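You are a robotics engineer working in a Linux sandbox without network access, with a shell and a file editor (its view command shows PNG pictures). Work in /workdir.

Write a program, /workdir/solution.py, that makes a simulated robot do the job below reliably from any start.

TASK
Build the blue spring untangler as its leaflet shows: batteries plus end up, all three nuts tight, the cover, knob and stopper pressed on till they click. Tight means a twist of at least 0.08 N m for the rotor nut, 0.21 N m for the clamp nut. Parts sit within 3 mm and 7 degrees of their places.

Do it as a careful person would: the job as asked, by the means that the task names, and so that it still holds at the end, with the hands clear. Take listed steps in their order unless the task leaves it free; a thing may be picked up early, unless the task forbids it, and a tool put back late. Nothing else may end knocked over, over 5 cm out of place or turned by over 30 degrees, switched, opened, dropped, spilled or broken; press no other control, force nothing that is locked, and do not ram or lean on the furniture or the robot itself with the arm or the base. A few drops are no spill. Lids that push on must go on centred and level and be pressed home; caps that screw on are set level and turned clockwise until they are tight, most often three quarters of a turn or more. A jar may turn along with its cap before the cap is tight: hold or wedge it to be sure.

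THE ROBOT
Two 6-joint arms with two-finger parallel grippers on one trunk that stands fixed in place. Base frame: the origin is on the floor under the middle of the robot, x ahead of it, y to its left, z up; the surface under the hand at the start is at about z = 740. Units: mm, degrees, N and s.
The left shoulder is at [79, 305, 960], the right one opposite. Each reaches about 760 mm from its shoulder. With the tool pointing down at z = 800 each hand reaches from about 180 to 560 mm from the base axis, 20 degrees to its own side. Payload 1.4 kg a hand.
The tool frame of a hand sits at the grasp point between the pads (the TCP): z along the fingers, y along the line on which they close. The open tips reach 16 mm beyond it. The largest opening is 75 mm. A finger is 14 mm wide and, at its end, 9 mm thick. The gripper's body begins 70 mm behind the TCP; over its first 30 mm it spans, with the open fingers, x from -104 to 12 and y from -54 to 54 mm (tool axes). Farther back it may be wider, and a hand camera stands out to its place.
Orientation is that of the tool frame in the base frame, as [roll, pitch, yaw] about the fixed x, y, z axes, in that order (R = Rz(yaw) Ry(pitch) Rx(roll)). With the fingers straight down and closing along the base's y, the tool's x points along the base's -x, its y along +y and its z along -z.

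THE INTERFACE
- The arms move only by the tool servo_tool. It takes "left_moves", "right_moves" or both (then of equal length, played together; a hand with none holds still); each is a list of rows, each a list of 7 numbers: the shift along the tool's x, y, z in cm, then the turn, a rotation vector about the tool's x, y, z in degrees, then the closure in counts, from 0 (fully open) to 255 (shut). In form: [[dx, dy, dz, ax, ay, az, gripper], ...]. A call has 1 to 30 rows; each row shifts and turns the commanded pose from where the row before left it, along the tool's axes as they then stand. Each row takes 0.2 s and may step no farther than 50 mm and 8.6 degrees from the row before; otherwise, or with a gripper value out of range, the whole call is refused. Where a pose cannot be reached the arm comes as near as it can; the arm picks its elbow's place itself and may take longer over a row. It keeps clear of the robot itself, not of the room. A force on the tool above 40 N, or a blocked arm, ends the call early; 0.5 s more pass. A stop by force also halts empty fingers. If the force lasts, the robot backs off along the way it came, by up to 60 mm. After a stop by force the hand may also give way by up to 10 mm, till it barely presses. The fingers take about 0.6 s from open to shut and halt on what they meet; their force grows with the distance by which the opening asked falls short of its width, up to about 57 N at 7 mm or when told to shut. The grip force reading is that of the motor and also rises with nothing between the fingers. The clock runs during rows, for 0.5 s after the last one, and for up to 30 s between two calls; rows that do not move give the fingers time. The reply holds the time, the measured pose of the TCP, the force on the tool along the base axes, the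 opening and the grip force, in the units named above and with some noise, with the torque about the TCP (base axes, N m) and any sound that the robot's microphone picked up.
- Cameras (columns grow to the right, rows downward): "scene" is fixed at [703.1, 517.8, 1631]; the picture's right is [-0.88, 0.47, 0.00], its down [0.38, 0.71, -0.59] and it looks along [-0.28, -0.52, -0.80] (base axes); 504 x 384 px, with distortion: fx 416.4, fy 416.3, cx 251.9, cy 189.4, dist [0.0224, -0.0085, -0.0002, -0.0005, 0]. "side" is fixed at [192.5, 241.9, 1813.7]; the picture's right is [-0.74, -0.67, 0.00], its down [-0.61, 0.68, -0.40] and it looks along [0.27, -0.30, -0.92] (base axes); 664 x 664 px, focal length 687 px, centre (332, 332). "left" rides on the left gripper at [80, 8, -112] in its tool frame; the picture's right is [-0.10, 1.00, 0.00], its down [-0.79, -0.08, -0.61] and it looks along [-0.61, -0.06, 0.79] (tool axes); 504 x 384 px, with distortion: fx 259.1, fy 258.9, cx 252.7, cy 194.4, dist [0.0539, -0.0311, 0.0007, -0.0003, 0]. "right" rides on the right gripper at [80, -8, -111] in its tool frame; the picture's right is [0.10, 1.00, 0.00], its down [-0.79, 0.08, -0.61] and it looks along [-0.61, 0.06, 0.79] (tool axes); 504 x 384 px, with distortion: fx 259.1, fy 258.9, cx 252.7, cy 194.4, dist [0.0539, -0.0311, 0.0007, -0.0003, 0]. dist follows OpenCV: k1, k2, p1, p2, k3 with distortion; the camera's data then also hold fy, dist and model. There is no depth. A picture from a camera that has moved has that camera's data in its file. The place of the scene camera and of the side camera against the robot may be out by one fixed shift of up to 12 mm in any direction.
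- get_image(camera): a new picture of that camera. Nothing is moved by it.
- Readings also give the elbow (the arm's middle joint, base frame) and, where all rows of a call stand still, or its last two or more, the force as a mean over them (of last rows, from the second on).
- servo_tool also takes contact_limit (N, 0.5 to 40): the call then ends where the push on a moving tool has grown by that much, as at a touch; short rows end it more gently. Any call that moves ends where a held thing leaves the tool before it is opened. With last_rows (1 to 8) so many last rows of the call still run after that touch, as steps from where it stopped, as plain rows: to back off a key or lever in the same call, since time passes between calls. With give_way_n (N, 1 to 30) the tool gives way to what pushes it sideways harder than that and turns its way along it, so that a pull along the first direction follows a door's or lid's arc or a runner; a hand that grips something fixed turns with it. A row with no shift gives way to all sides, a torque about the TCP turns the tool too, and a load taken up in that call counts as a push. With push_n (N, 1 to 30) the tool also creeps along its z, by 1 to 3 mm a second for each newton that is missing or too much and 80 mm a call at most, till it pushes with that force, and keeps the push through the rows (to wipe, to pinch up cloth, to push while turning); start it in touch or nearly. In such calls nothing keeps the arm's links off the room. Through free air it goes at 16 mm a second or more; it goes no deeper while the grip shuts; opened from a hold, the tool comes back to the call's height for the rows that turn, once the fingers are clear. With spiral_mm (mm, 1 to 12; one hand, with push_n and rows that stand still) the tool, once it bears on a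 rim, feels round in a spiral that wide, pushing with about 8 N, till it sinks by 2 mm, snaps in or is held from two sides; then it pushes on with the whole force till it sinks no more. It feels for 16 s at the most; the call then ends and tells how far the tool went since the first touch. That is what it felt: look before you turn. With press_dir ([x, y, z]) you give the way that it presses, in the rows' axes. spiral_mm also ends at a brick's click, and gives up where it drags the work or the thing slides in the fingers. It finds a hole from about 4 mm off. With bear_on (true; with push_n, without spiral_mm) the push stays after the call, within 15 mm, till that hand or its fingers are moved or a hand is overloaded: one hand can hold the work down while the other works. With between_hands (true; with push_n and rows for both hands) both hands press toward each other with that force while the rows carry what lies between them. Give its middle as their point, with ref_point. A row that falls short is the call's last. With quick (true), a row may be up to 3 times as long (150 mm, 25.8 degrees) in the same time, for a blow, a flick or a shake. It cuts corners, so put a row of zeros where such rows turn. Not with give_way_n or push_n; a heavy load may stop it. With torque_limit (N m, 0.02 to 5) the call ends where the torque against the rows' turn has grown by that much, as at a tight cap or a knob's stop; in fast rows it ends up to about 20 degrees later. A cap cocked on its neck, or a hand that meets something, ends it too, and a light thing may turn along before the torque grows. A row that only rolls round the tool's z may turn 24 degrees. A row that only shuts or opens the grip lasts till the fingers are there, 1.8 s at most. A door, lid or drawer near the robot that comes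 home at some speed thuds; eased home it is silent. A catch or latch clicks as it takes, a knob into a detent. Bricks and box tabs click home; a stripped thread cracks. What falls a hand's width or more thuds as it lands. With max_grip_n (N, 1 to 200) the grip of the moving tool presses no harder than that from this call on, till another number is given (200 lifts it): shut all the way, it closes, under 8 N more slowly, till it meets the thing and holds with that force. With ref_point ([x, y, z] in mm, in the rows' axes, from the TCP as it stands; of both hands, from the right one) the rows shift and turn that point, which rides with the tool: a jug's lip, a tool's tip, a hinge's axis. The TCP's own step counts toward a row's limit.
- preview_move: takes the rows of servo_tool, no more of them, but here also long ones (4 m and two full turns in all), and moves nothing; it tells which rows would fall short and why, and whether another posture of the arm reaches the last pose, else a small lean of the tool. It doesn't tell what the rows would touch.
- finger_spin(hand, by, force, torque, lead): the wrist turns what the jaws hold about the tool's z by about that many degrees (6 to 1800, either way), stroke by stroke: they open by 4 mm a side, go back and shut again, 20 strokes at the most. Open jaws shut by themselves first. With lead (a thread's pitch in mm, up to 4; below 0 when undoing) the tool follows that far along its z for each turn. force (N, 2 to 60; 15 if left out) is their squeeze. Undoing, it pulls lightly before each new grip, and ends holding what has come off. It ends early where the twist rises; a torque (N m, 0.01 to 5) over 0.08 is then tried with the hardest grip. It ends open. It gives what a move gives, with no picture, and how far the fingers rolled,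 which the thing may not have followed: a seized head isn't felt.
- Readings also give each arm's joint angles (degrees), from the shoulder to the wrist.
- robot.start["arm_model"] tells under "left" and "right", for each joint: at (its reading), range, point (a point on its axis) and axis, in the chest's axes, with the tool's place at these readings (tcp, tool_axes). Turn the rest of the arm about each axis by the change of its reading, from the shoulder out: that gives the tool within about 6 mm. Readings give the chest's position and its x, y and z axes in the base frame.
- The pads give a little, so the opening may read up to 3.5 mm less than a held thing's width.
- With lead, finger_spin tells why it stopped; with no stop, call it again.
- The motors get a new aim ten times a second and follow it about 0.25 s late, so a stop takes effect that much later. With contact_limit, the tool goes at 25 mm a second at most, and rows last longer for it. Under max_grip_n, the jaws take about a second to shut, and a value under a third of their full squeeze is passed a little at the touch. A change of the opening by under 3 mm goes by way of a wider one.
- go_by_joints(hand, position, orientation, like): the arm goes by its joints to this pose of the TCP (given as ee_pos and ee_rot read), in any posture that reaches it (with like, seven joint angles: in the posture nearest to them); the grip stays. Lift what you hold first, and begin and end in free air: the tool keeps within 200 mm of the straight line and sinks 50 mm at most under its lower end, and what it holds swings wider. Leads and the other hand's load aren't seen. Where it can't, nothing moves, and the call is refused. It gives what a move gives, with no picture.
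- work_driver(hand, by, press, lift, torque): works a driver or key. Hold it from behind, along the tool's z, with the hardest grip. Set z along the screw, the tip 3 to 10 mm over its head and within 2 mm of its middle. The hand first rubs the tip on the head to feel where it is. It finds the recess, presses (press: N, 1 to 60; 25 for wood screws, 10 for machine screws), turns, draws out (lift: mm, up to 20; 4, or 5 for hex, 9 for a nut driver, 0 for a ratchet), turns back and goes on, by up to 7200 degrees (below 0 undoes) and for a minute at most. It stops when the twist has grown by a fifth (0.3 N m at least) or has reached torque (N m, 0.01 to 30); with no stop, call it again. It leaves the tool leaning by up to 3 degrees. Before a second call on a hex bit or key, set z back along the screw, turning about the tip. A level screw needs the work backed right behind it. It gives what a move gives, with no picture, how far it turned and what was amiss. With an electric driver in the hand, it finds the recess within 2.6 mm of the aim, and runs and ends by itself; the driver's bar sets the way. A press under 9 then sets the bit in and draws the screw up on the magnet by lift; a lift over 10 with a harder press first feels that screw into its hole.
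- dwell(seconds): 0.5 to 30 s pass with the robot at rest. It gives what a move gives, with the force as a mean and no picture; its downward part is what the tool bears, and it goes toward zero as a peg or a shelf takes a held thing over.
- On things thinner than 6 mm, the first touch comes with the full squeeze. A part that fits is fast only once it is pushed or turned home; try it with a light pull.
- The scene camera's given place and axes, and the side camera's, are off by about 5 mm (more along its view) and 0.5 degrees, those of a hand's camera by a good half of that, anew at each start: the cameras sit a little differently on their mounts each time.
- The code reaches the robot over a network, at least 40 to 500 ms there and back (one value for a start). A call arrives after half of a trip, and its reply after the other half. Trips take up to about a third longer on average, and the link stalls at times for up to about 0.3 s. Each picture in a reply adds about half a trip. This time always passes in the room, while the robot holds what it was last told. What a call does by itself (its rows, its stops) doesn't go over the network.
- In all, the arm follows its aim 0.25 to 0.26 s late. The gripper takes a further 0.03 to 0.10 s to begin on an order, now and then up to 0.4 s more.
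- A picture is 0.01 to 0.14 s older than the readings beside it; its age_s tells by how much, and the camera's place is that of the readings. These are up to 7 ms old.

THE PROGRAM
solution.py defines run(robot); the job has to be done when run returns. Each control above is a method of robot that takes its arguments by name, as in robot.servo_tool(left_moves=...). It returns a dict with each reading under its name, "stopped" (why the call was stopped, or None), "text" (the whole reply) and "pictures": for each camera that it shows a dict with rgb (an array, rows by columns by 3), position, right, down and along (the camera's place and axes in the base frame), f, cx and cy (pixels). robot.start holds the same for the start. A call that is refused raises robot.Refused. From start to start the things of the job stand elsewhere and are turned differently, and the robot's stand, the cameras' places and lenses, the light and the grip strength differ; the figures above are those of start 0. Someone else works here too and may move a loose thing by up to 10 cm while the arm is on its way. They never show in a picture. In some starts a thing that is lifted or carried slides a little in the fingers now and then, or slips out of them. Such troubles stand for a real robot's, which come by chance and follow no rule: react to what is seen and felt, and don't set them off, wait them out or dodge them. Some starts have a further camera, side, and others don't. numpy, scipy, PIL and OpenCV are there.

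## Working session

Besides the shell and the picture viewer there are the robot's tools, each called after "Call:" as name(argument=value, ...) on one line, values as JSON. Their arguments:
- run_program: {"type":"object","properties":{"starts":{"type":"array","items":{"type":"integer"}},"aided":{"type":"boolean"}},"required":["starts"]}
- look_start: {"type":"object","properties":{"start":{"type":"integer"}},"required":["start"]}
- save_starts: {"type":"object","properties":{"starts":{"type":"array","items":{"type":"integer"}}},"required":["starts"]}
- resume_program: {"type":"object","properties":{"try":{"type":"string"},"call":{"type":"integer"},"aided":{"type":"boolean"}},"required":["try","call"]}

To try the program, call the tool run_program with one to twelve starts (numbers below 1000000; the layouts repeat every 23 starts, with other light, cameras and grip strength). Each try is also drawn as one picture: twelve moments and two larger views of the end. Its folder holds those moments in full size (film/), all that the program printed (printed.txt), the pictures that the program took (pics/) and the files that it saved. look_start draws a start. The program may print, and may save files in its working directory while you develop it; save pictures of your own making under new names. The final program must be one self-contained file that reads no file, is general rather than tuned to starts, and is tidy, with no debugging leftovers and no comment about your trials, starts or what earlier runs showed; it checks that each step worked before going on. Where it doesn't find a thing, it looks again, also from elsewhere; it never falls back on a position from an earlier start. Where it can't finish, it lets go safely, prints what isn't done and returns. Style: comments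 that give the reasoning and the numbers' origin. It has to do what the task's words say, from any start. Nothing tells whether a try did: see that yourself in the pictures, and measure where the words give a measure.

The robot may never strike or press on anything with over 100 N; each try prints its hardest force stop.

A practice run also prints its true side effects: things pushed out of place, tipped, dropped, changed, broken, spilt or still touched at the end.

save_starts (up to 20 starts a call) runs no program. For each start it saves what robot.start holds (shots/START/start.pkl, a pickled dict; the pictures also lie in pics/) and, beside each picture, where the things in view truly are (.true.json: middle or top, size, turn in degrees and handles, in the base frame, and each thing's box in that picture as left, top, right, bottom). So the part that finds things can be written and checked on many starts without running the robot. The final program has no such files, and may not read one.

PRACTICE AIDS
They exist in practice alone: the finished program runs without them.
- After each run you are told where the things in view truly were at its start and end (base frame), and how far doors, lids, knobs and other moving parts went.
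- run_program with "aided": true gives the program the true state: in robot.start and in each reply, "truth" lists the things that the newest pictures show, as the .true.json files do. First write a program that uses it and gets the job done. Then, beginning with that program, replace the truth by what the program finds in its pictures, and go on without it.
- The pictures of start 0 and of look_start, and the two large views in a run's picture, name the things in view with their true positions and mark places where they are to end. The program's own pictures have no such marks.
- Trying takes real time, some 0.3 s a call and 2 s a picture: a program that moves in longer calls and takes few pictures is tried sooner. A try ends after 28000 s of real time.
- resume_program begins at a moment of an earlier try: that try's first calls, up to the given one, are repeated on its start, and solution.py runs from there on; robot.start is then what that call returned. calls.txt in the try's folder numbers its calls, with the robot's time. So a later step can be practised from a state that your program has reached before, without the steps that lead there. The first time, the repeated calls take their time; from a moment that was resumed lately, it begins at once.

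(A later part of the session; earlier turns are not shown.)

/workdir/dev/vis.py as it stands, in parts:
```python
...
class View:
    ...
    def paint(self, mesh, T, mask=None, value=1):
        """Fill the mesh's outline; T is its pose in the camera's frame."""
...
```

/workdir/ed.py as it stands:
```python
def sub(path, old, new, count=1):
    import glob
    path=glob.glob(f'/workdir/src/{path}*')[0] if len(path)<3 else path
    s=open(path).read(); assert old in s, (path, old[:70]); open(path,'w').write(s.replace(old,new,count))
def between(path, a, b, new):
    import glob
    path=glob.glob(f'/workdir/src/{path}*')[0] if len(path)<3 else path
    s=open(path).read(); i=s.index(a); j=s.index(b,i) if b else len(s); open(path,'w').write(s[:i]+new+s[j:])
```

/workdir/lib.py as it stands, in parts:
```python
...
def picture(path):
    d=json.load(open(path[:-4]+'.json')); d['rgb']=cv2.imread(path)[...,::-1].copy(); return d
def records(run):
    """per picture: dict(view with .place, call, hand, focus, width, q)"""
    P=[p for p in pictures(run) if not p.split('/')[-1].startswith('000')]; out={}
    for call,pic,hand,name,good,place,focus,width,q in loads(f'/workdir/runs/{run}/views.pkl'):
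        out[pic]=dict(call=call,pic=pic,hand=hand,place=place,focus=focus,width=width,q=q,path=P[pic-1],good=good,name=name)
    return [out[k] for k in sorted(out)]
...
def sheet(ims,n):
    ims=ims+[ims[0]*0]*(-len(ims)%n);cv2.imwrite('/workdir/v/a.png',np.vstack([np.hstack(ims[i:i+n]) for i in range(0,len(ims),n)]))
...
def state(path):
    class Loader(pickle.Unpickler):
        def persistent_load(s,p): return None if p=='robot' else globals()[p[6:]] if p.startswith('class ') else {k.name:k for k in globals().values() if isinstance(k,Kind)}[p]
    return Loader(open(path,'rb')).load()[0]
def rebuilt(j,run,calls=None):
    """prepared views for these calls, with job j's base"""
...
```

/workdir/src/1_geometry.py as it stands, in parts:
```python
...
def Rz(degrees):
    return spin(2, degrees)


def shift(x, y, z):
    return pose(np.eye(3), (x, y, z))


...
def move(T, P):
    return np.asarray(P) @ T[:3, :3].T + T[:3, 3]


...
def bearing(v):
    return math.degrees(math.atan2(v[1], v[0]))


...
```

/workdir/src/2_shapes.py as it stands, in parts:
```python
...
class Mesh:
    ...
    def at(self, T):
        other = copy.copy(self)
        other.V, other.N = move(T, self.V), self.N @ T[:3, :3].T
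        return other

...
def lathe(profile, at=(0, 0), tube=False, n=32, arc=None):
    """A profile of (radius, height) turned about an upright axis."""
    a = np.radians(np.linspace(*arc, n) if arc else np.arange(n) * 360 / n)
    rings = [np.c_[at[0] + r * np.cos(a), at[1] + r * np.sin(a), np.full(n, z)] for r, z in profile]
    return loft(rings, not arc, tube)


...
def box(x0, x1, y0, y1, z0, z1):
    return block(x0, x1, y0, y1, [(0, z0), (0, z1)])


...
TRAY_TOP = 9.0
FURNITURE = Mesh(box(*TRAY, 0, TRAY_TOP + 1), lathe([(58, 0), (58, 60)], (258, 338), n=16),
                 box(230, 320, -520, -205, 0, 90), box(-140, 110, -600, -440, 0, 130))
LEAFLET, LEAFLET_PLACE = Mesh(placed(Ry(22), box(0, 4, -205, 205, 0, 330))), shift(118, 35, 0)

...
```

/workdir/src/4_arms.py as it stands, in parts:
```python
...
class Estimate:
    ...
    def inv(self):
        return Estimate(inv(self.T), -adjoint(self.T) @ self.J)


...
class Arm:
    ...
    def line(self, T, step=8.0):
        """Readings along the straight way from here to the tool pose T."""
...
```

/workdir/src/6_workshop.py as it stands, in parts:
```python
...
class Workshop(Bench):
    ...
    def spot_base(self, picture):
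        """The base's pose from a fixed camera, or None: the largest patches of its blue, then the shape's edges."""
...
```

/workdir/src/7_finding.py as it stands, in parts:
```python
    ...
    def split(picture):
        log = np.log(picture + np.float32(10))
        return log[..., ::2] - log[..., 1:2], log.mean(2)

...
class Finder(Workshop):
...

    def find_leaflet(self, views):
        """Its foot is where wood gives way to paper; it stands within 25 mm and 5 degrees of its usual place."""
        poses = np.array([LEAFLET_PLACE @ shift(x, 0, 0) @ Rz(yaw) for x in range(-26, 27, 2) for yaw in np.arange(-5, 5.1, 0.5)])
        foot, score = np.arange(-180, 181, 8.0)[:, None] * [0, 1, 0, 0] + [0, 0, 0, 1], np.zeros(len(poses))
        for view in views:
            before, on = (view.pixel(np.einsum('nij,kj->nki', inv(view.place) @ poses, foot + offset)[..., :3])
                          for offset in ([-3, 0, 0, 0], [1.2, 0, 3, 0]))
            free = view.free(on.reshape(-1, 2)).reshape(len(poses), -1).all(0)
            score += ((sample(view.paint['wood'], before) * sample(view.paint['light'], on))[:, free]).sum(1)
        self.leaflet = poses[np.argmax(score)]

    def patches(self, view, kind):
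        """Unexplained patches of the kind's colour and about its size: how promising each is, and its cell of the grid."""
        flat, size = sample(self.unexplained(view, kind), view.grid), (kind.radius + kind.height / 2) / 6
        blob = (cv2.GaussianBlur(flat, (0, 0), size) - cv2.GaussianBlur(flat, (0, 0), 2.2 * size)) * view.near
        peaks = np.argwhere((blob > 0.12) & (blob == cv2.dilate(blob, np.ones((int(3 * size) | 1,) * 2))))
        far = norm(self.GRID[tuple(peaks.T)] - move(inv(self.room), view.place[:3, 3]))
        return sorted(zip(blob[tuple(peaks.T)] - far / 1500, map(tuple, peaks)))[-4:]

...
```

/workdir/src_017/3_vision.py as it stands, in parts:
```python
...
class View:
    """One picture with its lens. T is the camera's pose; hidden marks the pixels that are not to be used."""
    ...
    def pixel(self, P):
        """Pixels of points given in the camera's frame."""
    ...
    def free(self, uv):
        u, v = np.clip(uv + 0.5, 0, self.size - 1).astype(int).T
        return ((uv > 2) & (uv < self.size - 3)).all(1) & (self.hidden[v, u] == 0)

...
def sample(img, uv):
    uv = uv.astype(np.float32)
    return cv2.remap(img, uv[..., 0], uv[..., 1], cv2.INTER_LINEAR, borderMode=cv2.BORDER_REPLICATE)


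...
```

```bash
cd /workdir && head -c 29000 src/8_*.py
```

```text
# ---------------------------------------------------------------- nuts

class Wrench:
    """A hand at work on a nut: it grips, swings round the nut's axis, opens and swings back.

    So far out, the arm can't hold the hand upright, so the wrist alone can't do it. height is the nut's over its seat.
    """

    def __init__(self, shop, step):
        self.shop, self.step, self.height, self.unseen = shop, step, step.part.T[2, 3] - step.seat[2, 3], 0
        self.arm, self.G, self.opening, self.turns = shop.swing(step)
        self.sinks = step.pitch * np.ptp(self.turns) / 360
        shop.park(shop.other(self.arm))
        self.arm.begin(self.opening)
        shop.come_over(self.arm, self.tool(self.turns[0]))
        self.measure()
        self.measure()

    def tool(self, turns):
        return self.shop.world(up(self.height) @ self.step.seat) @ Rz(turns) @ self.G

    def postures(self, turns, push=0.0):
        arm, axis = self.arm, self.shop.world(self.step.seat)[:3, 3]
        return np.array([q + push * arm.straining(q, axis) for q in arm.joints(self.tool(turns))])

    def sweep(self, turns, push=0.0):
        """Aims for a swing through these headings; each leads by what the joints' friction holds back."""
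        way = self.postures(turns, push)
        return list(way[1:] + 0.8 * np.abs(Arm.STICK) * np.tanh(10 * np.diff(way, axis=0)))

    def measure(self):
        """See how high the nut is on its thread and whether the base has moved, and make ready for a stroke.

        Low on its thread, a nut's edges are hard to make out; but there it can hardly be anywhere else.
        """
        shop, arm, part = self.shop, self.arm, self.step.part
        part.T = up(self.height) @ self.step.seat
        shop.attend(part, (0.4, 0.4, 1.5), 0.5)
        shop.belief.blur('base', spread((0.7, 0.7, 0), (0, 0, 0.7)))
        self.unseen = 0 if shop.look(arm, 0.33) or not shop.in_sight else self.unseen + 1
        if self.unseen > 2:
            shop.failed.append(self.tool(self.turns[0]))
            raise Setback(f'the {part.kind.name} is not to be made out on its thread')
        self.height = part.T[2, 3] - self.step.seat[2, 3]
        arm.begin(self.opening)
        if arm.miss(arm.joints(self.tool(self.turns[0])), 0.6) > 1.8:
            arm.glide(self.tool(self.turns[0]), 1.8, upright=0.6)

    def grip(self, squeeze, then=()):
        self.arm.grip(0, squeeze, then)
        if abs(self.arm.width + 1 - self.step.kind.widths[0]) > 3.5:
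            raise Setback(f'the fingers did not close right on the {self.step.kind.name}')

    def swing_back(self):
        """Open, and swing to the first heading from the one that the hand has reached."""
        arm, postures = self.arm, self.postures(self.turns)
        reached = np.argmin(norm(postures - arm.q))
        arm.grip(self.opening, then=self.sweep(self.turns[reached::-1]) + arm.shaken([postures[0]] * 3, (1.3, 1.1, 0)))

    def strokes(self, count):
        """So many strokes with a grip of 10 N, which slips short of tight; False once the nut is felt to stay behind."""
        try:
            for _ in range(count):
                self.grip(10, self.sweep(self.turns, 1.5))
                self.height = max(self.height - self.sinks, 0)
                self.swing_back()
        except Slip:
            self.swing_back()
            return False
        return True

    def run_down(self, goal):
        """Down to this height, or till it stops."""
        step, start = self.step, self.height
        while self.height > goal + 0.25:
            before, count = self.height, math.ceil(min(self.height - goal, max(self.height / 2, 0.7), 1.6) / self.sinks)
            free = self.strokes(count)
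            self.measure()
            if not free or before - self.height < 0.35 * count * self.sinks:
                break
        if self.height > 2:
            if start - self.height < 0.5 and self.height > 5:
                step.part.fitted, step.part = False, None
            raise Setback(f'the {step.kind.name} does not run down')
        step.down = True

    def tighten(self):
        """Turn in small steps with the hardest grip, reading the twist at each, with the friction shaken out.

        A push of 8 N keeps the base from turning along; the strokes are short in case it does.
        """
        arm, step = self.arm, self.step
        for _ in range(8):
            twists = [0.0]
            with contextlib.suppress(Slip):
                self.grip(200)
                for q in self.postures(self.turns[0] - np.arange(0, 30.1, 2), 8):
                    arm.send(arm.shaken([q] * 5, (1.5, 1.4, 1.2, 1.05, 0)))
                    twists.append(arm.reply[arm.hand + '_ft_torque'][2])
                    if self.enough(twists):
                        step.tight = True
                        break
                arm.send([arm.q])
            self.swing_back()
            if not step.tight and np.mean(twists[-6:]) < 0.07:
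                self.strokes(math.ceil(0.25 / self.sinks))
            self.measure()
            if step.tight:
                return
        raise Setback(f'the {step.kind.name} does not get tight')

    def enough(self, twists):
        """A free nut reads 0.03 N m, and one reading scatters by 0.04; the mean of the last few must prove the twist."""
        return any(np.mean(twists[-n:]) - 0.03 - 0.14 / math.sqrt(n) > 1.15 * self.step.torque for n in range(2, len(twists) + 1))


# ---------------------------------------------------------------- the job

class Job(Finder):
    """The handling of the parts. missed is where a part was last known before it went missing."""

    def __init__(self, robot):
        super().__init__(robot)
        self.held_width, self.missed, self.upset = 0, None, False

    def lose(self, why):
        self.parts.remove(self.focus)
        self.fallen += [self.focus.kind] * bool(self.holder)
        for step in self.steps:
            step.part = None if step.part is self.focus else step.part
        self.missed, self.focus, self.holder = self.focus.middle(), None, None
        return Setback(why)

    def take(self, part, carry):
        arm = carry.arm
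        part.T = inv(self.belief.base()) @ carry.start
        self.attend(part, (2.5, 2.5, 0.6), np.array([0.5, 0.5, 2]))

        def goal():
            return self.anchor().T @ carry.reach

        arm.begin(carry.opening)
        self.come_over(arm, goal())
        for height in (18, 0, 0):
            if not self.look(arm, 0.45) and self.in_sight:
                self.failed.append(goal())
                raise self.lose(f'the {part.kind.name} is not where it was')
            if arm.miss(arm.joints(up(height) @ goal()), 0.9) > 1.9:
                arm.glide(up(height) @ goal(), 2.5 if height else 1.4, upright=0.4 if height else 0.9)
        arm.grip(0, 30)
        if not -4.5 < arm.width - carry.width < 2.5:
            self.failed.append(goal())
            arm.grip(carry.opening)
            raise Setback(f'the fingers did not close right on the {part.kind.name}')
        # the pads centre and square the part; along them it stays as it was, and a round one may roll between them
        off = untwist(inv(arm.tool().T) @ goal()) * [1, 0, 1, 0, 1, 0]
        self.holder, self.offset, self.held_width = arm, inv(carry.G), arm.width
        self.belief.reset('part', twist(off), spread((1.5, 0.4, 1.5), (1, 2, 1)))
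        if part.kind.fold and len(part.kind.widths) > 6:
            self.belief.blur('part', adjoint(self.offset) @ spread(0, (0, 0, 4)) @ adjoint(self.offset).T)
        arm.glide(up(RISE) @ arm.tool().T, 5)
        self.look(arm)

    def bringing(self, T):
        """The tool pose that puts the held part at T in the base's frame."""
        return self.world(T) @ inv(self.anchor().T) @ self.holder.tool().T

    def carry_over(self, T, height):
        height = self.come_over(self.holder, self.bringing(T), height)
        self.belief.blur('part', spread((1, 0.1, 1), (0.2, 1.5, 0.2)))
        return height

    def watch(self, T, heights):
        """Send the other arm to where it sees the held part at the first of these heights over T, and is clear at all."""
        arm, watcher = self.holder, self.other(self.holder)
        low = self.focus.kind.points[self.focus.kind.points[:, 2] < 20][::5]
        points = move(self.world(up(heights[0]) @ T), low)
        postures = [arm.joints(up(z) @ self.bringing(T)) for z in heights] + [arm.q]
        postures = [q for q in postures if np.isfinite(q).all()]
        ray = points.mean(0) - arm.camera(postures[0]).T[:3, 3]
        for _ in range(3):
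            q = self.vantage(watcher, points, (25, 15, 38), (260, 310, 360, 420), [ray * [1, 1, 0]], postures)[1]
            with contextlib.suppress(Setback):
                if q is not None:
                    watcher.opening = 75
                    self.travel(watcher, q)
                return

    def look_twice(self, last):
        """Pictures from both hands; whether either shows the part in focus."""
        seen, base_seen = self.look(self.other(last)), self.base_seen
        seen = self.look(last) or seen
        if not (base_seen or self.base_seen):
            raise Setback('the base is not where it was')
        return seen

    def align(self, T, within):
        """Bring the held part to T by what both cameras show."""
        arm, kind = self.holder, self.focus.kind
        for attempt in range(4):
            if not self.look_twice(arm):
                raise Setback(f'the {kind.name} is not to be made out in the hand')
            error = untwist(inv(T) @ self.placed())
            tilt, rim = math.degrees(norm(error[3:5])), abs(error[5]) * kind.radius * (kind.fold in (1, 2))
            if max(norm(error[:2]), abs(error[2]) / 3, tilt, rim * 2) < within * (1 + attempt / 4):
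                return
            arm.glide(self.bringing(T), within)

    def height(self, seat):
        return self.placed()[2, 3] - seat[2, 3]

    def bear(self, T, forces, radii=0.0):
        self.holder.bear(self.bringing(T), self.world(T)[:3, 3], forces, radii, 1.5 * (self.focus.kind.fold > 0))

    def insert(self, step, seat):
        """Down into the seat; for a part that clicks or screws, only as far as it goes by itself."""
        arm = self.holder
        under = self.obstacles(self.focus)
        under = under[norm(under[:, :2] - self.world(seat)[:2, 3]) < step.kind.radius - 2]
        clear = under[:, 2].max() - self.world(seat)[2, 3] + 8
        hover, catch = step.depth + 6, up(step.depth - 1) @ seat
        beside = shift(step.beside, 0, 0) @ seat
        top = self.carry_over(beside, max(RISE, clear))
        self.watch(seat, (hover, 0))
        self.align(up(top) @ beside, 3)
        if clear > hover + 5:
            arm.glide(self.bringing(up(clear) @ beside), 1.5)
            self.align(up(clear) @ beside, 1.8)
        if step.beside:
            arm.glide(self.bringing(up(hover) @ beside), 1.5, 6)
        caught, arm.heard = step.depth - min(3, 0.55 * step.depth), ''
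        for attempt in range(4):
            arm.glide(self.bringing(up(hover) @ seat), 1.5, 6)
            self.align(up(hover) @ seat, 1.5)
            self.bear(catch, np.r_[np.linspace(0, 2.2, 10), [2.2] * 4], 1.5 * np.sin(np.linspace(0, math.pi, 14)))
            if self.height(seat) > caught:
                self.bear(catch, np.interp(range(54), [0, 30, 48], [0.8, 1.2, 2.5]), np.interp(range(54), [0, 30, 50], [1, 5, 0]))
            self.belief.blur('base', spread((0.5, 0.5, 0), (0, 0, 0.2)))
            if self.height(seat) < caught or step.torque and attempt:
                if step.torque:
                    return self.bear(up(self.height(seat)) @ seat, [2, 3, 4, 4, 4, 4])
                self.bear(seat, [0.5, 1, 1.5, 2, 2, 2])
                if self.height(seat) > 1.5 and not step.click:
                    self.bear(seat, [4] * 18, 3 * np.sin(np.linspace(0, math.pi, 18)))
                if self.height(seat) < 1.5 or step.click:
                    return
        self.failed.append(self.bringing(seat))
        raise Setback(f'the {step.kind.name} does not go in')

    def press(self, seat):
        """Harder and harder, circling a little in between in case the part sits on a rim, until the click."""
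        arm = self.holder
        for force, radius in ((4, 0), (7, 0), (7, 2), (10, 0), (10, 3), (13, 0), (13, 2), (16, 0), (16, 3), (20, 0), (25, 0)):
            if arm.clicked():
                return
            aim = shift(*(self.placed() - seat)[:2, 3] / 2, 0) @ seat
            try:
                self.bear(aim, np.minimum(force, force - 2 + np.arange(14 if radius else 5)),
                          radius * np.sin(np.linspace(0, math.pi, 14 if radius else 5)))
            except Setback:
                if not arm.clicked():
                    raise
        if not arm.clicked():
            raise Setback(f'the {self.focus.kind.name} does not click')

    def let_go(self, opening):
        arm = self.holder
        arm.sag = np.zeros(6)
        arm.send([arm.q])
        self.placed()
        self.attend(self.focus, (1.2, 1.2, 2), np.array([2, 2, 3]))
        arm.grip(opening)
        self.withdraw(arm)

    def set_down(self, T, opening):
        arm = self.holder
        self.carry_over(T, RISE)
        self.look(arm)
        arm.glide(up(6) @ self.bringing(T), 2)
        self.bear(T, [0.5, 1, 1, 1])
        self.let_go(opening)
        self.focus = None

    def put_away(self):
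        """Set the held part down on a free spot, with the grip as it is."""
        arm, part = self.holder, self.focus
        try:
            self.withdraw(arm)
        except Setback:
            if any(step.has(part) for step in self.steps):
                return self.let_go(self.held_width + 8)  # it is stuck fast, and would drag the base along
            raise
        self.look(arm)
        G, obstacles = inv(self.anchor().T) @ arm.tool().T, self.obstacles(part)
        rest = max(part.kind.rests, key=lambda rest: rest[2, :3] @ self.placed()[2, :3])
        poses = [self.world(spot) @ Rz(yaw) @ rest
                 for spot in self.spots(part, obstacles) + self.pedestal(part) for yaw in range(0, 360, 15)]
        site = Site(arm, part.kind, poses, G[None], np.array([self.held_width + 1]), obstacles)
        while np.isnan(site.opening[np.argmin(site.cost)]):
            site.check(np.argmin(site.cost))
        k = np.argmin(site.cost)
        if np.isinf(site.cost[k]):
            raise Setback(f'no place to put the {part.kind.name}')
        self.set_down(inv(self.belief.base()) @ poses[k], site.opening[k])

    def find_in_seat(self, part, arm):
        """Make out a part that was let go in its seat: from where the hands are, else from two other sides."""
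        if arm and self.look_twice(arm):
            return
        self.attend(part, (1.5, 1.5, 3), np.array([3, 3, 4]))
        views, seen = [], False
        for elevations in ((50, 35), (30, 45)):
            views.append(self.visit(part.points()[::12], elevations, (170, 220, 280, 340), views))
            seen = self.see_focus(views[-1]).good or seen
        if not seen:
            raise self.lose(f'the {part.kind.name} is not to be seen in its place')

    def confirm(self, step, arm=None):
        """See that a part let go in its seat sits right; if not, it counts as a loose part again."""
        part, seat, fold = step.part, self.seat(step), step.kind.fold
        self.find_in_seat(part, arm)
        x, y, z = (part.T - seat)[:3, 3]
        turned = abs(wrap(bearing(part.T[:, 0]) - bearing(seat[:, 0]), 360 / fold)) if fold else 0
        if math.hypot(x, y) > 4 or abs(z) > (step.depth if step.pitch else 2.5) or lean(part.T) > 5.5 or turned > 6:
            step.part = None
            raise Setback(f'the {part.kind.name} does not sit right')
        part.T = shift(*part.T[:2, 3], seat[2, 3] + z * bool(step.pitch)) @ Rz(bearing(part.T[:, 0]))
        part.fitted, self.focus = True, None

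    def screw(self, step):
        """Run a nut down, and tighten it once all of its kind are on: a clamp nut alone would tip the plate."""
        wrench = Wrench(self, step)
        alone = any(other.kind is step.kind and not other.part for other in self.steps)
        wrench.run_down(0.5 if alone else -0.6)
        if not alone:
            wrench.tighten()
        self.withdraw(wrench.arm)
        self.focus = None

    def shift_aside(self, part, carry):
        if carry is None:
            raise Setback(f'no grip on the {part.kind.name}')
        end = inv(self.belief.base()) @ carry.end
        self.take(part, carry)
        self.set_down(end, carry.release)

    def advance(self, step):
        """The next thing to do for this step: a carry, a look at the seat, or the turning of a nut."""
        if step.part:
            return self.screw(step) if step.part.fitted else self.confirm(step)
        part = min((part for part in self.parts if part.kind is step.kind and not part.fitted),
                   key=lambda part: lean(part.T) // 30 - 9 * step.has(part))
        part = part if step.has(part) else self.inspect(part)
        other, carry, final = self.plan(part, step)
        if not final:
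            return self.shift_aside(other, carry)
        seat = inv(self.belief.base()) @ carry.end
        self.take(part, carry)
        self.insert(step, seat)
        if step.click:
            self.press(seat)
        step.part = part
        self.let_go(carry.release)
        self.confirm(step, carry.arm)

    def clear_hands(self):
        for arm in sorted(self.arms, key=lambda arm: arm is self.holder):
            arm.take_aim()
            if arm is self.holder and arm.width < self.held_width - 3:
                print(self.lose(f'the {self.focus.kind.name} has slipped from the fingers'))
            if arm is self.holder:
                self.put_away()
            if arm.opening < arm.width - 2:
                arm.grip(min(arm.width + 8, 75))
            self.park(arm)
        self.focus = None

    def recover(self):
        """With the hands empty and clear, see where the base and any missing part have got to."""
        self.clear_hands()
        before, T = self.belief.base(), self.spot_base(self.robot.get_image(camera='scene')['pictures']['scene'])
        if T is not None and norm(untwist(inv(before) @ T) * [1, 1, 1, 0, 0, 300]) > 25:
            self.belief.reset('base', T, spread((15, 15, 0), (0, 0, 2)))
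            self.rebase(before)
            self.visit(BASE.points(40), (55,), (400,), [])
        if self.surveyed and self.missing():
            self.search([], self.missed)

    def persist(self, task, done, tries):
        """Repeat a task until it is done, clearing up after each setback; a search with nothing to choose from is one too."""
        for _ in range(tries):
            try:
                if self.upset:
                    self.recover()
                    self.upset = False
                if done():
                    return True
                task()
            except (Setback, ValueError, self.robot.Refused) as setback:
                print(setback)
                self.upset = True
        return done()

    def pull_base(self):
        """Pull the base clear of a part that is shut in behind it; parts that stand in its way go first."""
        way, swept, hit = self.slide(self.shut_in())
        if hit:
            part = self.inspect(hit[0])
            return self.shift_aside(part, self.aside(part, self.obstacles(part), move(self.belief.base(), swept)))
        carry = self.hauling(way)
        if carry is None or norm(way) < 10:
            raise Setback('no way to make room behind the base')
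        arm = carry.arm
        arm.begin(carry.opening)
        self.come_over(arm, self.world(HANDLE_PLACE) @ carry.G)
        for height in (18, 0):
            self.see_base(arm.view())
            arm.glide(self.world(up(height) @ HANDLE_PLACE) @ carry.G, 2)
        arm.grip(0)
        before, start = self.belief.base(), arm.tool().T
        try:
            arm.pull(before[:3, :3] @ way)
        finally:
            T = arm.tool().T @ inv(start) @ self.world(HANDLE_PLACE)
            self.belief.value['base'] = shift(*T[:2, 3], TABLE + DECK) @ Rz(bearing(T[:, 0])) @ inv(HANDLE_PLACE)
            self.belief.blur('base', spread((4, 4, 0), (0, 0, 4)))
            self.rebase(before)
        arm.grip(carry.opening)
        self.withdraw(arm)
        self.visit(BASE.points(40), (55,), (330, 400), [])

    def make_room(self):
        part = self.inspect(self.hemmed_in())
        self.shift_aside(part, self.aside(part, self.obstacles(part)))

    def do(self, step):
        if not self.persist(lambda: self.advance(step), step.done, 12):
            raise Hopeless(f'the {step.kind.name} would not go in')
        like = [other for other in self.steps if other.kind is step.kind]
        for nut in like if step is like[-1] else ():
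            if not self.persist(lambda: self.screw(nut), lambda: nut.tight, 4):
                raise Hopeless(f'the {step.kind.name} would not get tight')

    def build(self):
        if not self.persist(self.survey, lambda: self.surveyed, 3):
            raise Hopeless('the parts were not found')
        self.persist(self.pull_base, lambda: not self.shut_in(), 5)
        self.persist(self.make_room, lambda: not self.hemmed_in(), 4)
        for step in self.steps:
            self.do(step)

    def finish(self):
        """Set down whatever is held, draw both hands back, and tell what is left to do."""
        for _ in range(3):
            with contextlib.suppress(Setback):
                self.clear_hands()
                break
        left = [step.kind.name + ' (not tight)' * step.done() for step in self.steps if not (step.done() and step.tight)]
        print('Not done: ' + ', '.join(left) if left else 'The untangler is built.')


def run(robot):
    job = Job(robot)
    try:
        job.build()
    except Hopeless as reason:
        print('Giving up:', reason)
    job.finish()
```

```bash
cd /workdir && cat dev/hooks.py; echo ------; cat dev/cfg.py; echo ------; cat dev/run1.py; echo ------; cat build.sh; echo -----; cat o2.py; echo ----; cat lib.py; echo ---; cat ed.py; cat lg.sh
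```

```text
# ================================================================ development only
import pickle, time, os, traceback, sys
np.set_printoptions(precision=1, suppress=True, linewidth=200)
LOG = open('log.txt', 'a', buffering=1)
STATE = dict(calls=0, pics=0, job=None, t=0, depth=0, truth={})
def log(*a): print(f"{STATE['calls']:4d} {STATE['t']:5.0f}s" + ' ' * STATE['depth'], *a, file=LOG)
_init = Setback.__init__
def setback_init(self, *a): _init(self, *a); log('SETBACK', *a)
Setback.__init__ = setback_init
def six(x): return np.r_[x[:3], np.degrees(x[3:])]
def where(T): return f"{T[:3, 3]} lean {lean(T):.1f} yaw {bearing(T[:, 0]):.1f}"
class Spy:
    def __init__(s, robot): s.r, s.start, s.Refused = robot, robot.start, robot.Refused
    def __getattr__(s, name):
        def call(**k):
            try: r = getattr(s.r, name)(**k)
            except s.r.Refused as e:
                log('REFUSED', name, e); raise
            STATE['calls'] += 1; STATE['t'] = r.get('time_s', STATE['t']); STATE['pics'] += name == 'get_image'
            if name == 'get_image': STATE['seen'] = r.get('truth')
            keys = set(k for k in r)
            extra = [l for l in r['text'].split('\n') if l.split(':')[0] not in keys and l.strip() and name != 'get_image']
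            if extra or r.get('stopped'): log('  text:', r.get('stopped'), extra)
            if STATE['t'] > STATE.get('limit', 1e9): raise TimeoutError('time limit')
            for k2 in r:
                if k2 not in s.start and 'mean' not in k2 and 'stops so far' not in k2 and k2 not in ('truth', 'taken') and 'allow' not in k2: log('  key:', k2, r[k2])
            return r
        return call
def overlay(view, mesh, T, others, name, k=3):
    uv = view.pixel(move(T, mesh.V)); lo = np.clip(uv.min(0) - 25, 0, view.size - 30).astype(int); hi = np.clip(uv.max(0) + 25, lo + 30, view.size).astype(int)
    k = int(np.clip(520 // (hi - lo).max(), 1, 5))
    im = cv2.resize((255 * (view.rgb[lo[1]:hi[1], lo[0]:hi[0]] / 255.) ** .7).astype('uint8'), None, fx=k, fy=k, interpolation=cv2.INTER_CUBIC)[..., ::-1].copy()
    e = Edges(view, mesh, T, others, 2.5)
    for (u, v), o in zip(view.pixel(move(T, e.P)) - lo, e.sign == 0): cv2.circle(im, (int(((u + .5) * k - .5) * 16), int(((v + .5) * k - .5) * 16)), 11, (0, 255, 0) if o else (0, 0, 255), -1, cv2.LINE_AA, 4)
    os.makedirs('fits', exist_ok=True); cv2.imwrite(f'fits/{name}.jpg', im[::-1, ::-1], [cv2.IMWRITE_JPEG_QUALITY, 92])
_observe = Workshop.observe
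def observe(self, view, mesh, anchor, others, *a, **k):
    before = (view.arm.camera(view.q).inv() @ anchor()); sd = six(np.sqrt(np.diag(self.belief.doubt(before)))); scene = Scene(union(others).at(inv(view.arm.camera(view.q).T)))
    fit = _observe(self, view, mesh, anchor, others, *a, **k)
    name = 'base' if len(mesh.V) > 600 else 'fingers' if mesh.tone[0] < 0 else 'part'
    if fit.count:
        log(f"  {view.arm.hand[0]} {name} {'ok ' if fit.good else 'BAD'} sh {fit.share:.2f} pr {fit.proof:.2f} n {fit.count} d {norm(fit.T[:3, 3]):.0f} dx {six(untwist(inv(before.T) @ fit.T))} sd {sd}" + (f" -> {where(self.placed())}" + told(self, self.focus) if name == 'part' else ''))
        if name == 'part' or not fit.good or STATE['pics'] < 10: overlay(view, mesh, fit.T, scene, f"{STATE['calls']:04d}_{name}")
    if name != 'fingers':
        with open('views.pkl', 'ab') as f: pickle.dump((STATE['calls'], STATE['pics'], view.arm.hand, name, fit.good, inv(self.belief.base()) @ view.T, self.focus and (self.focus.kind.name, self.focus.T, bool(self.holder)), view.arm.width, view.q), f)
    return fit
Workshop.observe = observe
def traced(cls, name, after=None):
    f = getattr(cls, name)
    def g(self, *a, **k):
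        d = [x.kind.name if hasattr(x, 'kind') else x.hand if isinstance(x, Arm) else round(float(x), 1) if np.isscalar(x) and not isinstance(x, str) else '' for x in a]
        if not after: log(name, *d)
        STATE['depth'] += 1
        try: r = f(self, *a, **k)
        finally: STATE['depth'] -= 1
        if after: log(name, *d, after(self, r, *a))
        return r
    setattr(cls, name, g)
def carry_text(c):
    if c is None: return 'NONE'
    T = c.start @ c.G; U = c.end @ c.G; f = lambda T: f"{bearing(-T[:3, 0]):.0f}/{math.degrees(math.asin(-T[2, 0])):.0f}"
    return f"{c.arm.hand} cost {c.cost:.0f} {f(T)}>{f(U)} open {c.opening:.0f}/{c.release:.0f} tcp {c.G[:3, 3]}"
for n in ('inspect', 'take', 'insert', 'align', 'press', 'let_go', 'watch', 'calibrate', 'screw', 'survey', 'recover', 'set_down', 'check', 'search', 'do', 'confirm', 'shift_aside', 'put_away', 'make_room'):
    if hasattr(Job, n): traced(Job, n)
traced(Job, 'plan', lambda s, r, *a: f"{r[0].kind.name} {carry_text(r[1])} final {r[2]} cpu {time.process_time():.0f}")
for n in ('bear',): traced(Job, n, lambda s, r, *a: f"{where(s.placed())} w {s.holder.width} F {s.holder.reply[s.holder.hand + '_wrist_force']}")
traced(Job, 'travel', lambda s, r, arm, q, *a: f"{q} miss {arm.miss(q):.1f}")
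traced(Job, 'park', lambda *a: '')
_grip = Arm.grip
def grip(s, opening, squeeze=200, then=()):
    _grip(s, opening, squeeze, then)
    if not len(then): log(f"grip {opening:.0f} w {s.width} force {s.reply[s.hand + '_grasp_force']}")
Arm.grip = grip
_settle = Arm.settle
def settle(self, q, *a, **k):
    c = STATE['calls']; _settle(self, q, *a, **k); log(f"  settle calls {STATE['calls'] - c} miss {self.miss(q):.1f} sag {np.round(self.sag * 10)}")
Arm.settle = settle
KN = {'battery cell': CELL, 'beater peg': PEG, 'spacer ring': SPACER, 'beater rotor': ROTOR, 'untangler drum': DRUM, 'outlet chute': SLIDE, 'spring cup': BIN, 'drum plate': PLATE, 'feed hopper': HOPPER, 'battery cover': COVER, 'speed knob': DIAL, 'rotor nut': ROTOR_NUT, 'clamp nut': CLAMP_NUT}
KINDS_BY_NAME = {k.name: k for k in (*KN.values(), STOPPER)}
def true_pose(t):
    k = KN[t['name']]; R = Rz(t['yaw'] + (0 if k is CLAMP_NUT else 90))
    if t['tilt'] > 10: return shift(*t['centre'][:2], 740) @ R @ k.rests[1]
    return shift(*t['centre'][:2], t['foot_top_z'][0]) @ R
def true_base(B): return shift(535.4 if B[0, 3] < 560 else 585.4, round((B[1, 3] - 54.5) / 50) * 50 + 54.5, 740)
def told(job, part):
    seen = [t for t in STATE.get('seen') or [] if KN.get(t['name']) is part.kind]
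    if not seen: return ''
    TB = inv(true_base(job.belief.base())); t = min(seen, key=lambda t: norm(move(TB, t['centre']) - part.middle()))
    return f" | err {part.middle() - move(TB, t['centre'])} true tilt {t['tilt']} yaw {wrap(t['yaw'] + 90):.0f}"
_prepare = Finder.prepare
def prepare(self, v):
    with open('survey.pkl', 'ab') as f: pickle.dump((STATE['pics'], v.arm.hand, inv(self.belief.base()) @ v.T, v.arm.tool().T, v.T, self.belief.base()), f)
    return _prepare(self, v)
Finder.prepare = prepare
_prove = Finder.prove
def prove(self, *a):
    score, part = _prove(self, *a)
    if score > .42: log(f'  prove {part.kind.name} {score:.2f} {where(part.T)}' + told(self, part))
    return score, part
Finder.prove = prove
_enough = Wrench.enough
def enough(self, twists):
    ok = _enough(self, twists)
    if STATE.get('hard'): ok = len(twists) == 17 and ok
    if ok or len(twists) == 17: log('  twists', ok, *twists, 'grip', self.arm.reply[self.arm.hand + '_grasp_force'])
    return ok
Wrench.enough = enough
traced(Wrench, 'measure', lambda s, r: f"height {s.height:.2f} base {bearing(s.shop.room[:, 0]):.1f}")
traced(Wrench, 'run_down'); traced(Wrench, 'tighten')
traced(Job, 'swing', lambda s, r, st: f"{r[0].hand} {r[3][0]}>{r[3][-1]} open {r[2]} tilt {-math.degrees(math.asin(r[1][2, 0])):.0f} cpu {time.process_time():.0f}")
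def felt(self, arm, seat):
    r, h = arm.reply, arm.hand; lag = backward(arm.side, arm.aim) - arm.q; x = untwist(arm.aim @ inv(forward(arm.side, arm.q)))
    log(f"  felt w {arm.width} grip {r[h + '_grasp_force']} F {r[h + '_wrist_force']} tq {r[h + '_ft_torque']} lag {np.round(lag * 100).astype(int)} turn {math.degrees(x[5]):.2f} at {bearing(arm.tool().T[:, 1]) - 90:.1f} z {self.height(seat):.1f}")
Job.felt = felt
class Saver(pickle.Pickler):
    def persistent_id(s, o):
        if isinstance(o, Spy): return 'robot'
        if isinstance(o, Kind): return o.name
        if isinstance(o, type) and o.__name__ in globals() and globals()[o.__name__] is o and o.__module__ == Job.__module__: return 'class ' + o.__name__
def save(job, tag):
    with open(f"state_{STATE['calls']:04d}_{tag}.pkl", 'wb') as f: Saver(f).dump((job, STATE['calls']))
def load(path, robot):
    class Loader(pickle.Unpickler):
        def persistent_load(s, p): return robot if p == 'robot' else globals()[p[6:]] if p.startswith('class ') else KINDS_BY_NAME[p]
    job, STATE['calls'] = Loader(open(path, 'rb')).load(); return job
------

LIMIT, FAILS, HARD = 1350, 4, (98, 99)
def WHICH(start): return (3, 4, 5, 6, 7, 8, 10) if start in (92, 98, 104, 109) else (10, 12, 13, 14, 15, 16) if start in (94, 99, 106, 102) else (4, 5, 7, 8, 9, 10, 11, 12, 15, 16)
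------

def run(robot):
    robot = Spy(robot); job = Job(robot); STATE['limit'] = LIMIT; fails = []
    start = int(os.getcwd().split('start')[-1].split('_')[0]); STATE['hard'] = start in HARD
    do, recover = job.do, job.recover
    def do2(step):
        k = job.steps.index(step)
        if k not in WHICH(start): return
        del job.do, job.recover; save(job, step.kind.name.replace(' ', '_')); job.do, job.recover = do2, recover2
        log('STEP', k, step.kind.name, f'cpu {time.process_time():.0f}'); do(step)
        if k == 14 and STATE['hard']: step.tight = False; job.screw(step)
    def recover2():
        fails.append(1)
        if len(fails) > FAILS: raise Hopeless('too many')
        recover()
    job.do, job.recover = do2, recover2
    try: job.build(); job.clear_hands(); print('ALL DONE')
    except Exception as e:
        log(traceback.format_exc()[-900:]); print(repr(e))
    del job.do, job.recover; save(job, 'end')
    import resource
    print('cpu', round(time.process_time()), STATE['calls'], STATE['pics'], 'MB', resource.getrusage(0).ru_maxrss // 1024)
------
#!/bin/sh
# ./build.sh [dev files...]
cd /workdir; cat src/*.py "$@" > solution.py; python3 -c "import ast;ast.parse(open('solution.py').read())"
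-----
from lib import *
import time
def find(self, views, half):
    poses = np.array([LEAFLET_PLACE @ shift(x, 0, 0) @ Rz(yaw) for x in range(-26, 27, 2) for yaw in np.arange(-5, 5.1, 0.5)])
    y = np.arange(-240, 241, 4.0); foot = y[:, None] * [0, 1, 0, 0] + [0, 0, 0, 1]; E = 0; N=0
    for view in views:
        before, on = (view.pixel(np.einsum('nij,kj->nki', inv(view.place) @ poses, foot + offset)[..., :3]) for offset in ([-3, 0, 0, 0], [1.2, 0, 3, 0]))
        free = view.free(on.reshape(-1, 2)).reshape(len(poses), -1).all(0)
        w=sample(view.paint['wood'], before)*free
        E = E + w * sample(view.paint['light'], on); N=N+w
    k=np.argmax(E[:,np.abs(y)<180].sum(1))
    return poses[k],E[k],N[k]
for run in sys.argv[1:]:
    f=sorted(glob.glob(f'runs/{run}/state_*'))[0]; j=state(f); last=int(f.split('state_')[1][:4])
    calls=[r['call'] for r in records(run) if r['call']<=last and r['good']]
    views=rebuilt(j,run,calls[1:4]+calls[5:])
    for vs in (views[:6],views[-14:]):
        T,E,N=find(j,vs,205)
        print(run[4:],len(vs),T[:2,3],round(bearing(T[:,0]),1),''.join('.' if n<.5 else str(min(int(10*e/n),9)) for e,n in zip(E,N)),flush=True)
----
import glob,json,pickle,sys
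for f in sorted(glob.glob('/workdir/src/*.py')): exec(open(f).read())
np.set_printoptions(precision=1,suppress=True,linewidth=200)
def loads(path):
    out=[]
    with open(path,'rb') as f:
        while True:
            try: out.append(pickle.load(f))
            except EOFError: return out
def pictures(run):
    return sorted(glob.glob(f'/workdir/runs/{run}/pics/*.png'))
def picture(path):
    d=json.load(open(path[:-4]+'.json')); d['rgb']=cv2.imread(path)[...,::-1].copy(); return d
def records(run):
    """per picture: dict(view with .place, call, hand, focus, width, q)"""
    P=[p for p in pictures(run) if not p.split('/')[-1].startswith('000')]; out={}
    for call,pic,hand,name,good,place,focus,width,q in loads(f'/workdir/runs/{run}/views.pkl'):
        out[pic]=dict(call=call,pic=pic,hand=hand,place=place,focus=focus,width=width,q=q,path=P[pic-1],good=good,name=name)
    return [out[k] for k in sorted(out)]
def viewof(r):
    v=View(picture(r['path'])); v.place=r['place']; v.T=up(740)@v.place; return v
def lens(run,hand):
    d=picture(f'/workdir/runs/{run}/pics/000_{hand}.png'); return None
def crop(v,mesh,T,S=260,pad=8,others=None,both=True):
    uv=v.pixel(move(T,mesh.V));c=(uv.min(0)+uv.max(0))/2;r=np.ptp(uv,axis=0).max()/2+pad;k=S/2/r
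    M=np.array([[-k,0,S/2+k*c[0]],[0,-k,S/2+k*c[1]]]);im=cv2.warpAffine((255*(v.rgb/255.)**.65).astype('uint8')[...,::-1].copy(),M,(S,S),flags=cv2.INTER_CUBIC);o=im.copy()
    e=Edges(v,mesh,T,others,1.5)
    for p,w in zip(v.pixel(move(T,e.P))@M[:,:2].T+M[:,2],e.sign): cv2.circle(o,tuple((p*16).astype(int)),12,(0,255,0) if w==0 else (0,0,255),-1,cv2.LINE_AA,4)
    return np.hstack([im,o]) if both else o
def sheet(ims,n):
    ims=ims+[ims[0]*0]*(-len(ims)%n);cv2.imwrite('/workdir/v/a.png',np.vstack([np.hstack(ims[i:i+n]) for i in range(0,len(ims),n)]))
LENS={'left':pose(np.c_[[-.10,1,0],[-.79,-.08,-.61],[-.61,-.06,.79]],[80,8,-112]),'right':pose(np.c_[[.10,1,0],[-.79,.08,-.61],[-.61,.06,.79]],[80,-8,-111])}
for h in LENS:
    u,_,w=np.linalg.svd(LENS[h][:3,:3]); LENS[h][:3,:3]=u@w
def state(path):
    class Loader(pickle.Unpickler):
        def persistent_load(s,p): return None if p=='robot' else globals()[p[6:]] if p.startswith('class ') else {k.name:k for k in globals().values() if isinstance(k,Kind)}[p]
    return Loader(open(path,'rb')).load()[0]
def rebuilt(j,run,calls=None):
    """prepared views for these calls, with job j's base"""
    out=[]
    for r in records(run):
        if calls is None or r['call'] in calls:
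            v=View(picture(r['path'])); v.T=j.belief.base()@r['place']; a=j.arms[r['hand']=='right']; a.q,a.width=r['q'],r['width']
            o=j.other(a); keep=o.q; o.q=j.parking(o)
            v.arm,v.q,v.call=a,r['q'],r['call']; out.append(j.prepare(v)); o.q=keep
    return out
---
def sub(path, old, new, count=1):
    import glob
    path=glob.glob(f'/workdir/src/{path}*')[0] if len(path)<3 else path
    s=open(path).read(); assert old in s, (path, old[:70]); open(path,'w').write(s.replace(old,new,count))
def between(path, a, b, new):
    import glob
    path=glob.glob(f'/workdir/src/{path}*')[0] if len(path)<3 else path
    s=open(path).read(); i=s.index(a); j=s.index(b,i) if b else len(s); open(path,'w').write(s[:i]+new+s[j:])
#!/bin/sh
# lg.sh run from to [extra grep -v]
awk -v a=$2 -v b=$3 '$1+0>=a && $1+0<=b || $1+0==0' runs/$1/log.txt | grep -v "base ok\|fingers ok\|stops so far\|~~~\|^    \|${4:-zzzz}" | sed -e 's/sd \[[^]]*\]//' -e 's/  */ /g' | cut -c1-190
```

```bash
cd /workdir && python3 - <<'E'
from ed import *
sub('2',"lathe([(58, 0), (58, 60)], (258, 338), n=16)","lathe([(50, 0), (50, 30)], (258, 338), n=16)")
sub('2',"box(0, 4, -205, 205, 0, 330)","box(0, 4, -215, 215, 0, 330)")
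between('7',"    def find_leaflet","    def patches",'''    def find_leaflet(self, views):
        """Its foot is where wood gives way to paper; it stands within 25 mm and 6 degrees of its usual place."""
        poses = np.array([LEAFLET_PLACE @ shift(x, 0, 0) @ Rz(yaw) for x in range(-26, 27, 2) for yaw in np.arange(-6, 6.1, 0.5)])
        along, wood, paper = np.arange(-240, 241, 4.0), 0, 0
        foot = np.outer(along, [0, 1, 0, 0]) + [0, 0, 0, 1]
        for view in views:
            before, on = (view.pixel(np.einsum('nij,kj->nki', inv(view.place) @ poses, foot + offset)[..., :3])
                          for offset in ([-3, 0, 0, 0], [1.2, 0, 3, 0]))
            seen = sample(view.paint['wood'], before) * view.free(on.reshape(-1, 2)).reshape(len(poses), -1).all(0)
            wood, paper = wood + seen, paper + seen * sample(view.paint['light'], on)
        k = np.argmax(paper[:, np.abs(along) < 185].sum(1))
        y = max(range(-20, 21, 2), key=lambda y: (paper - 0.4 * wood)[k, np.abs(along - y) < 214].sum() - abs(y) / 100)
        self.leaflet = poses[k] @ shift(0, y, 0)

''')
E
cat > o3.py <<'E'
from lib import *
ims=[]
for run in sys.argv[1:]:
    f=sorted(glob.glob(f'runs/{run}/state_*'))[0]; j=state(f); last=int(f.split('state_')[1][:4])
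    calls=[r['call'] for r in records(run) if r['call']<=last and r['good']]
    views=rebuilt(j,run,calls[1:4]+calls[5:8])
    j.find_leaflet(views); T=j.leaflet
    print(run,T[:2,3],round(bearing(T[:,0]),1),flush=True)
    p=picture(f'runs/{run}/pics/000_scene.png'); v=View(p); B=j.spot_base(p)
    im=cv2.resize(v.rgb[...,::-1],None,fx=2,fy=2,interpolation=cv2.INTER_CUBIC)
    for mesh in (LEAFLET.at(T),FURNITURE):
        m=mesh.at(inv(v.T)@B)
        for a,b in m.E[m.crease,:2]:
            cv2.line(im,*[tuple((v.pixel(m.V[i])*2+.5).astype(int).tolist()) for i in (a,b)],(0,0,255),1,cv2.LINE_AA)
    c=(v.pixel(move(inv(v.T)@B,[120,35,60]))*2).astype(int)
    ims.append(cv2.getRectSubPix(im,(620,480),tuple(map(float,c))))
sheet(ims,3)
E
ls runs | grep ^017; python3 o3.py 017_start92 017_start98 017_start94 017_start99 017_start106 017_start102
```

```text
017_start100
017_start102
017_start104
017_start105
017_start106
017_start109
017_start113
017_start92
017_start94
017_start98
017_start99
017_start92 [116.  39.] 0.0
017_start98 [107.8  37. ] 6.0
017_start94 [107.8  25. ] -1.0
017_start99 [136.  33.] -0.5
017_start106 [130.3  55. ] -1.0
017_start102 [127.3  55. ] 2.0
```

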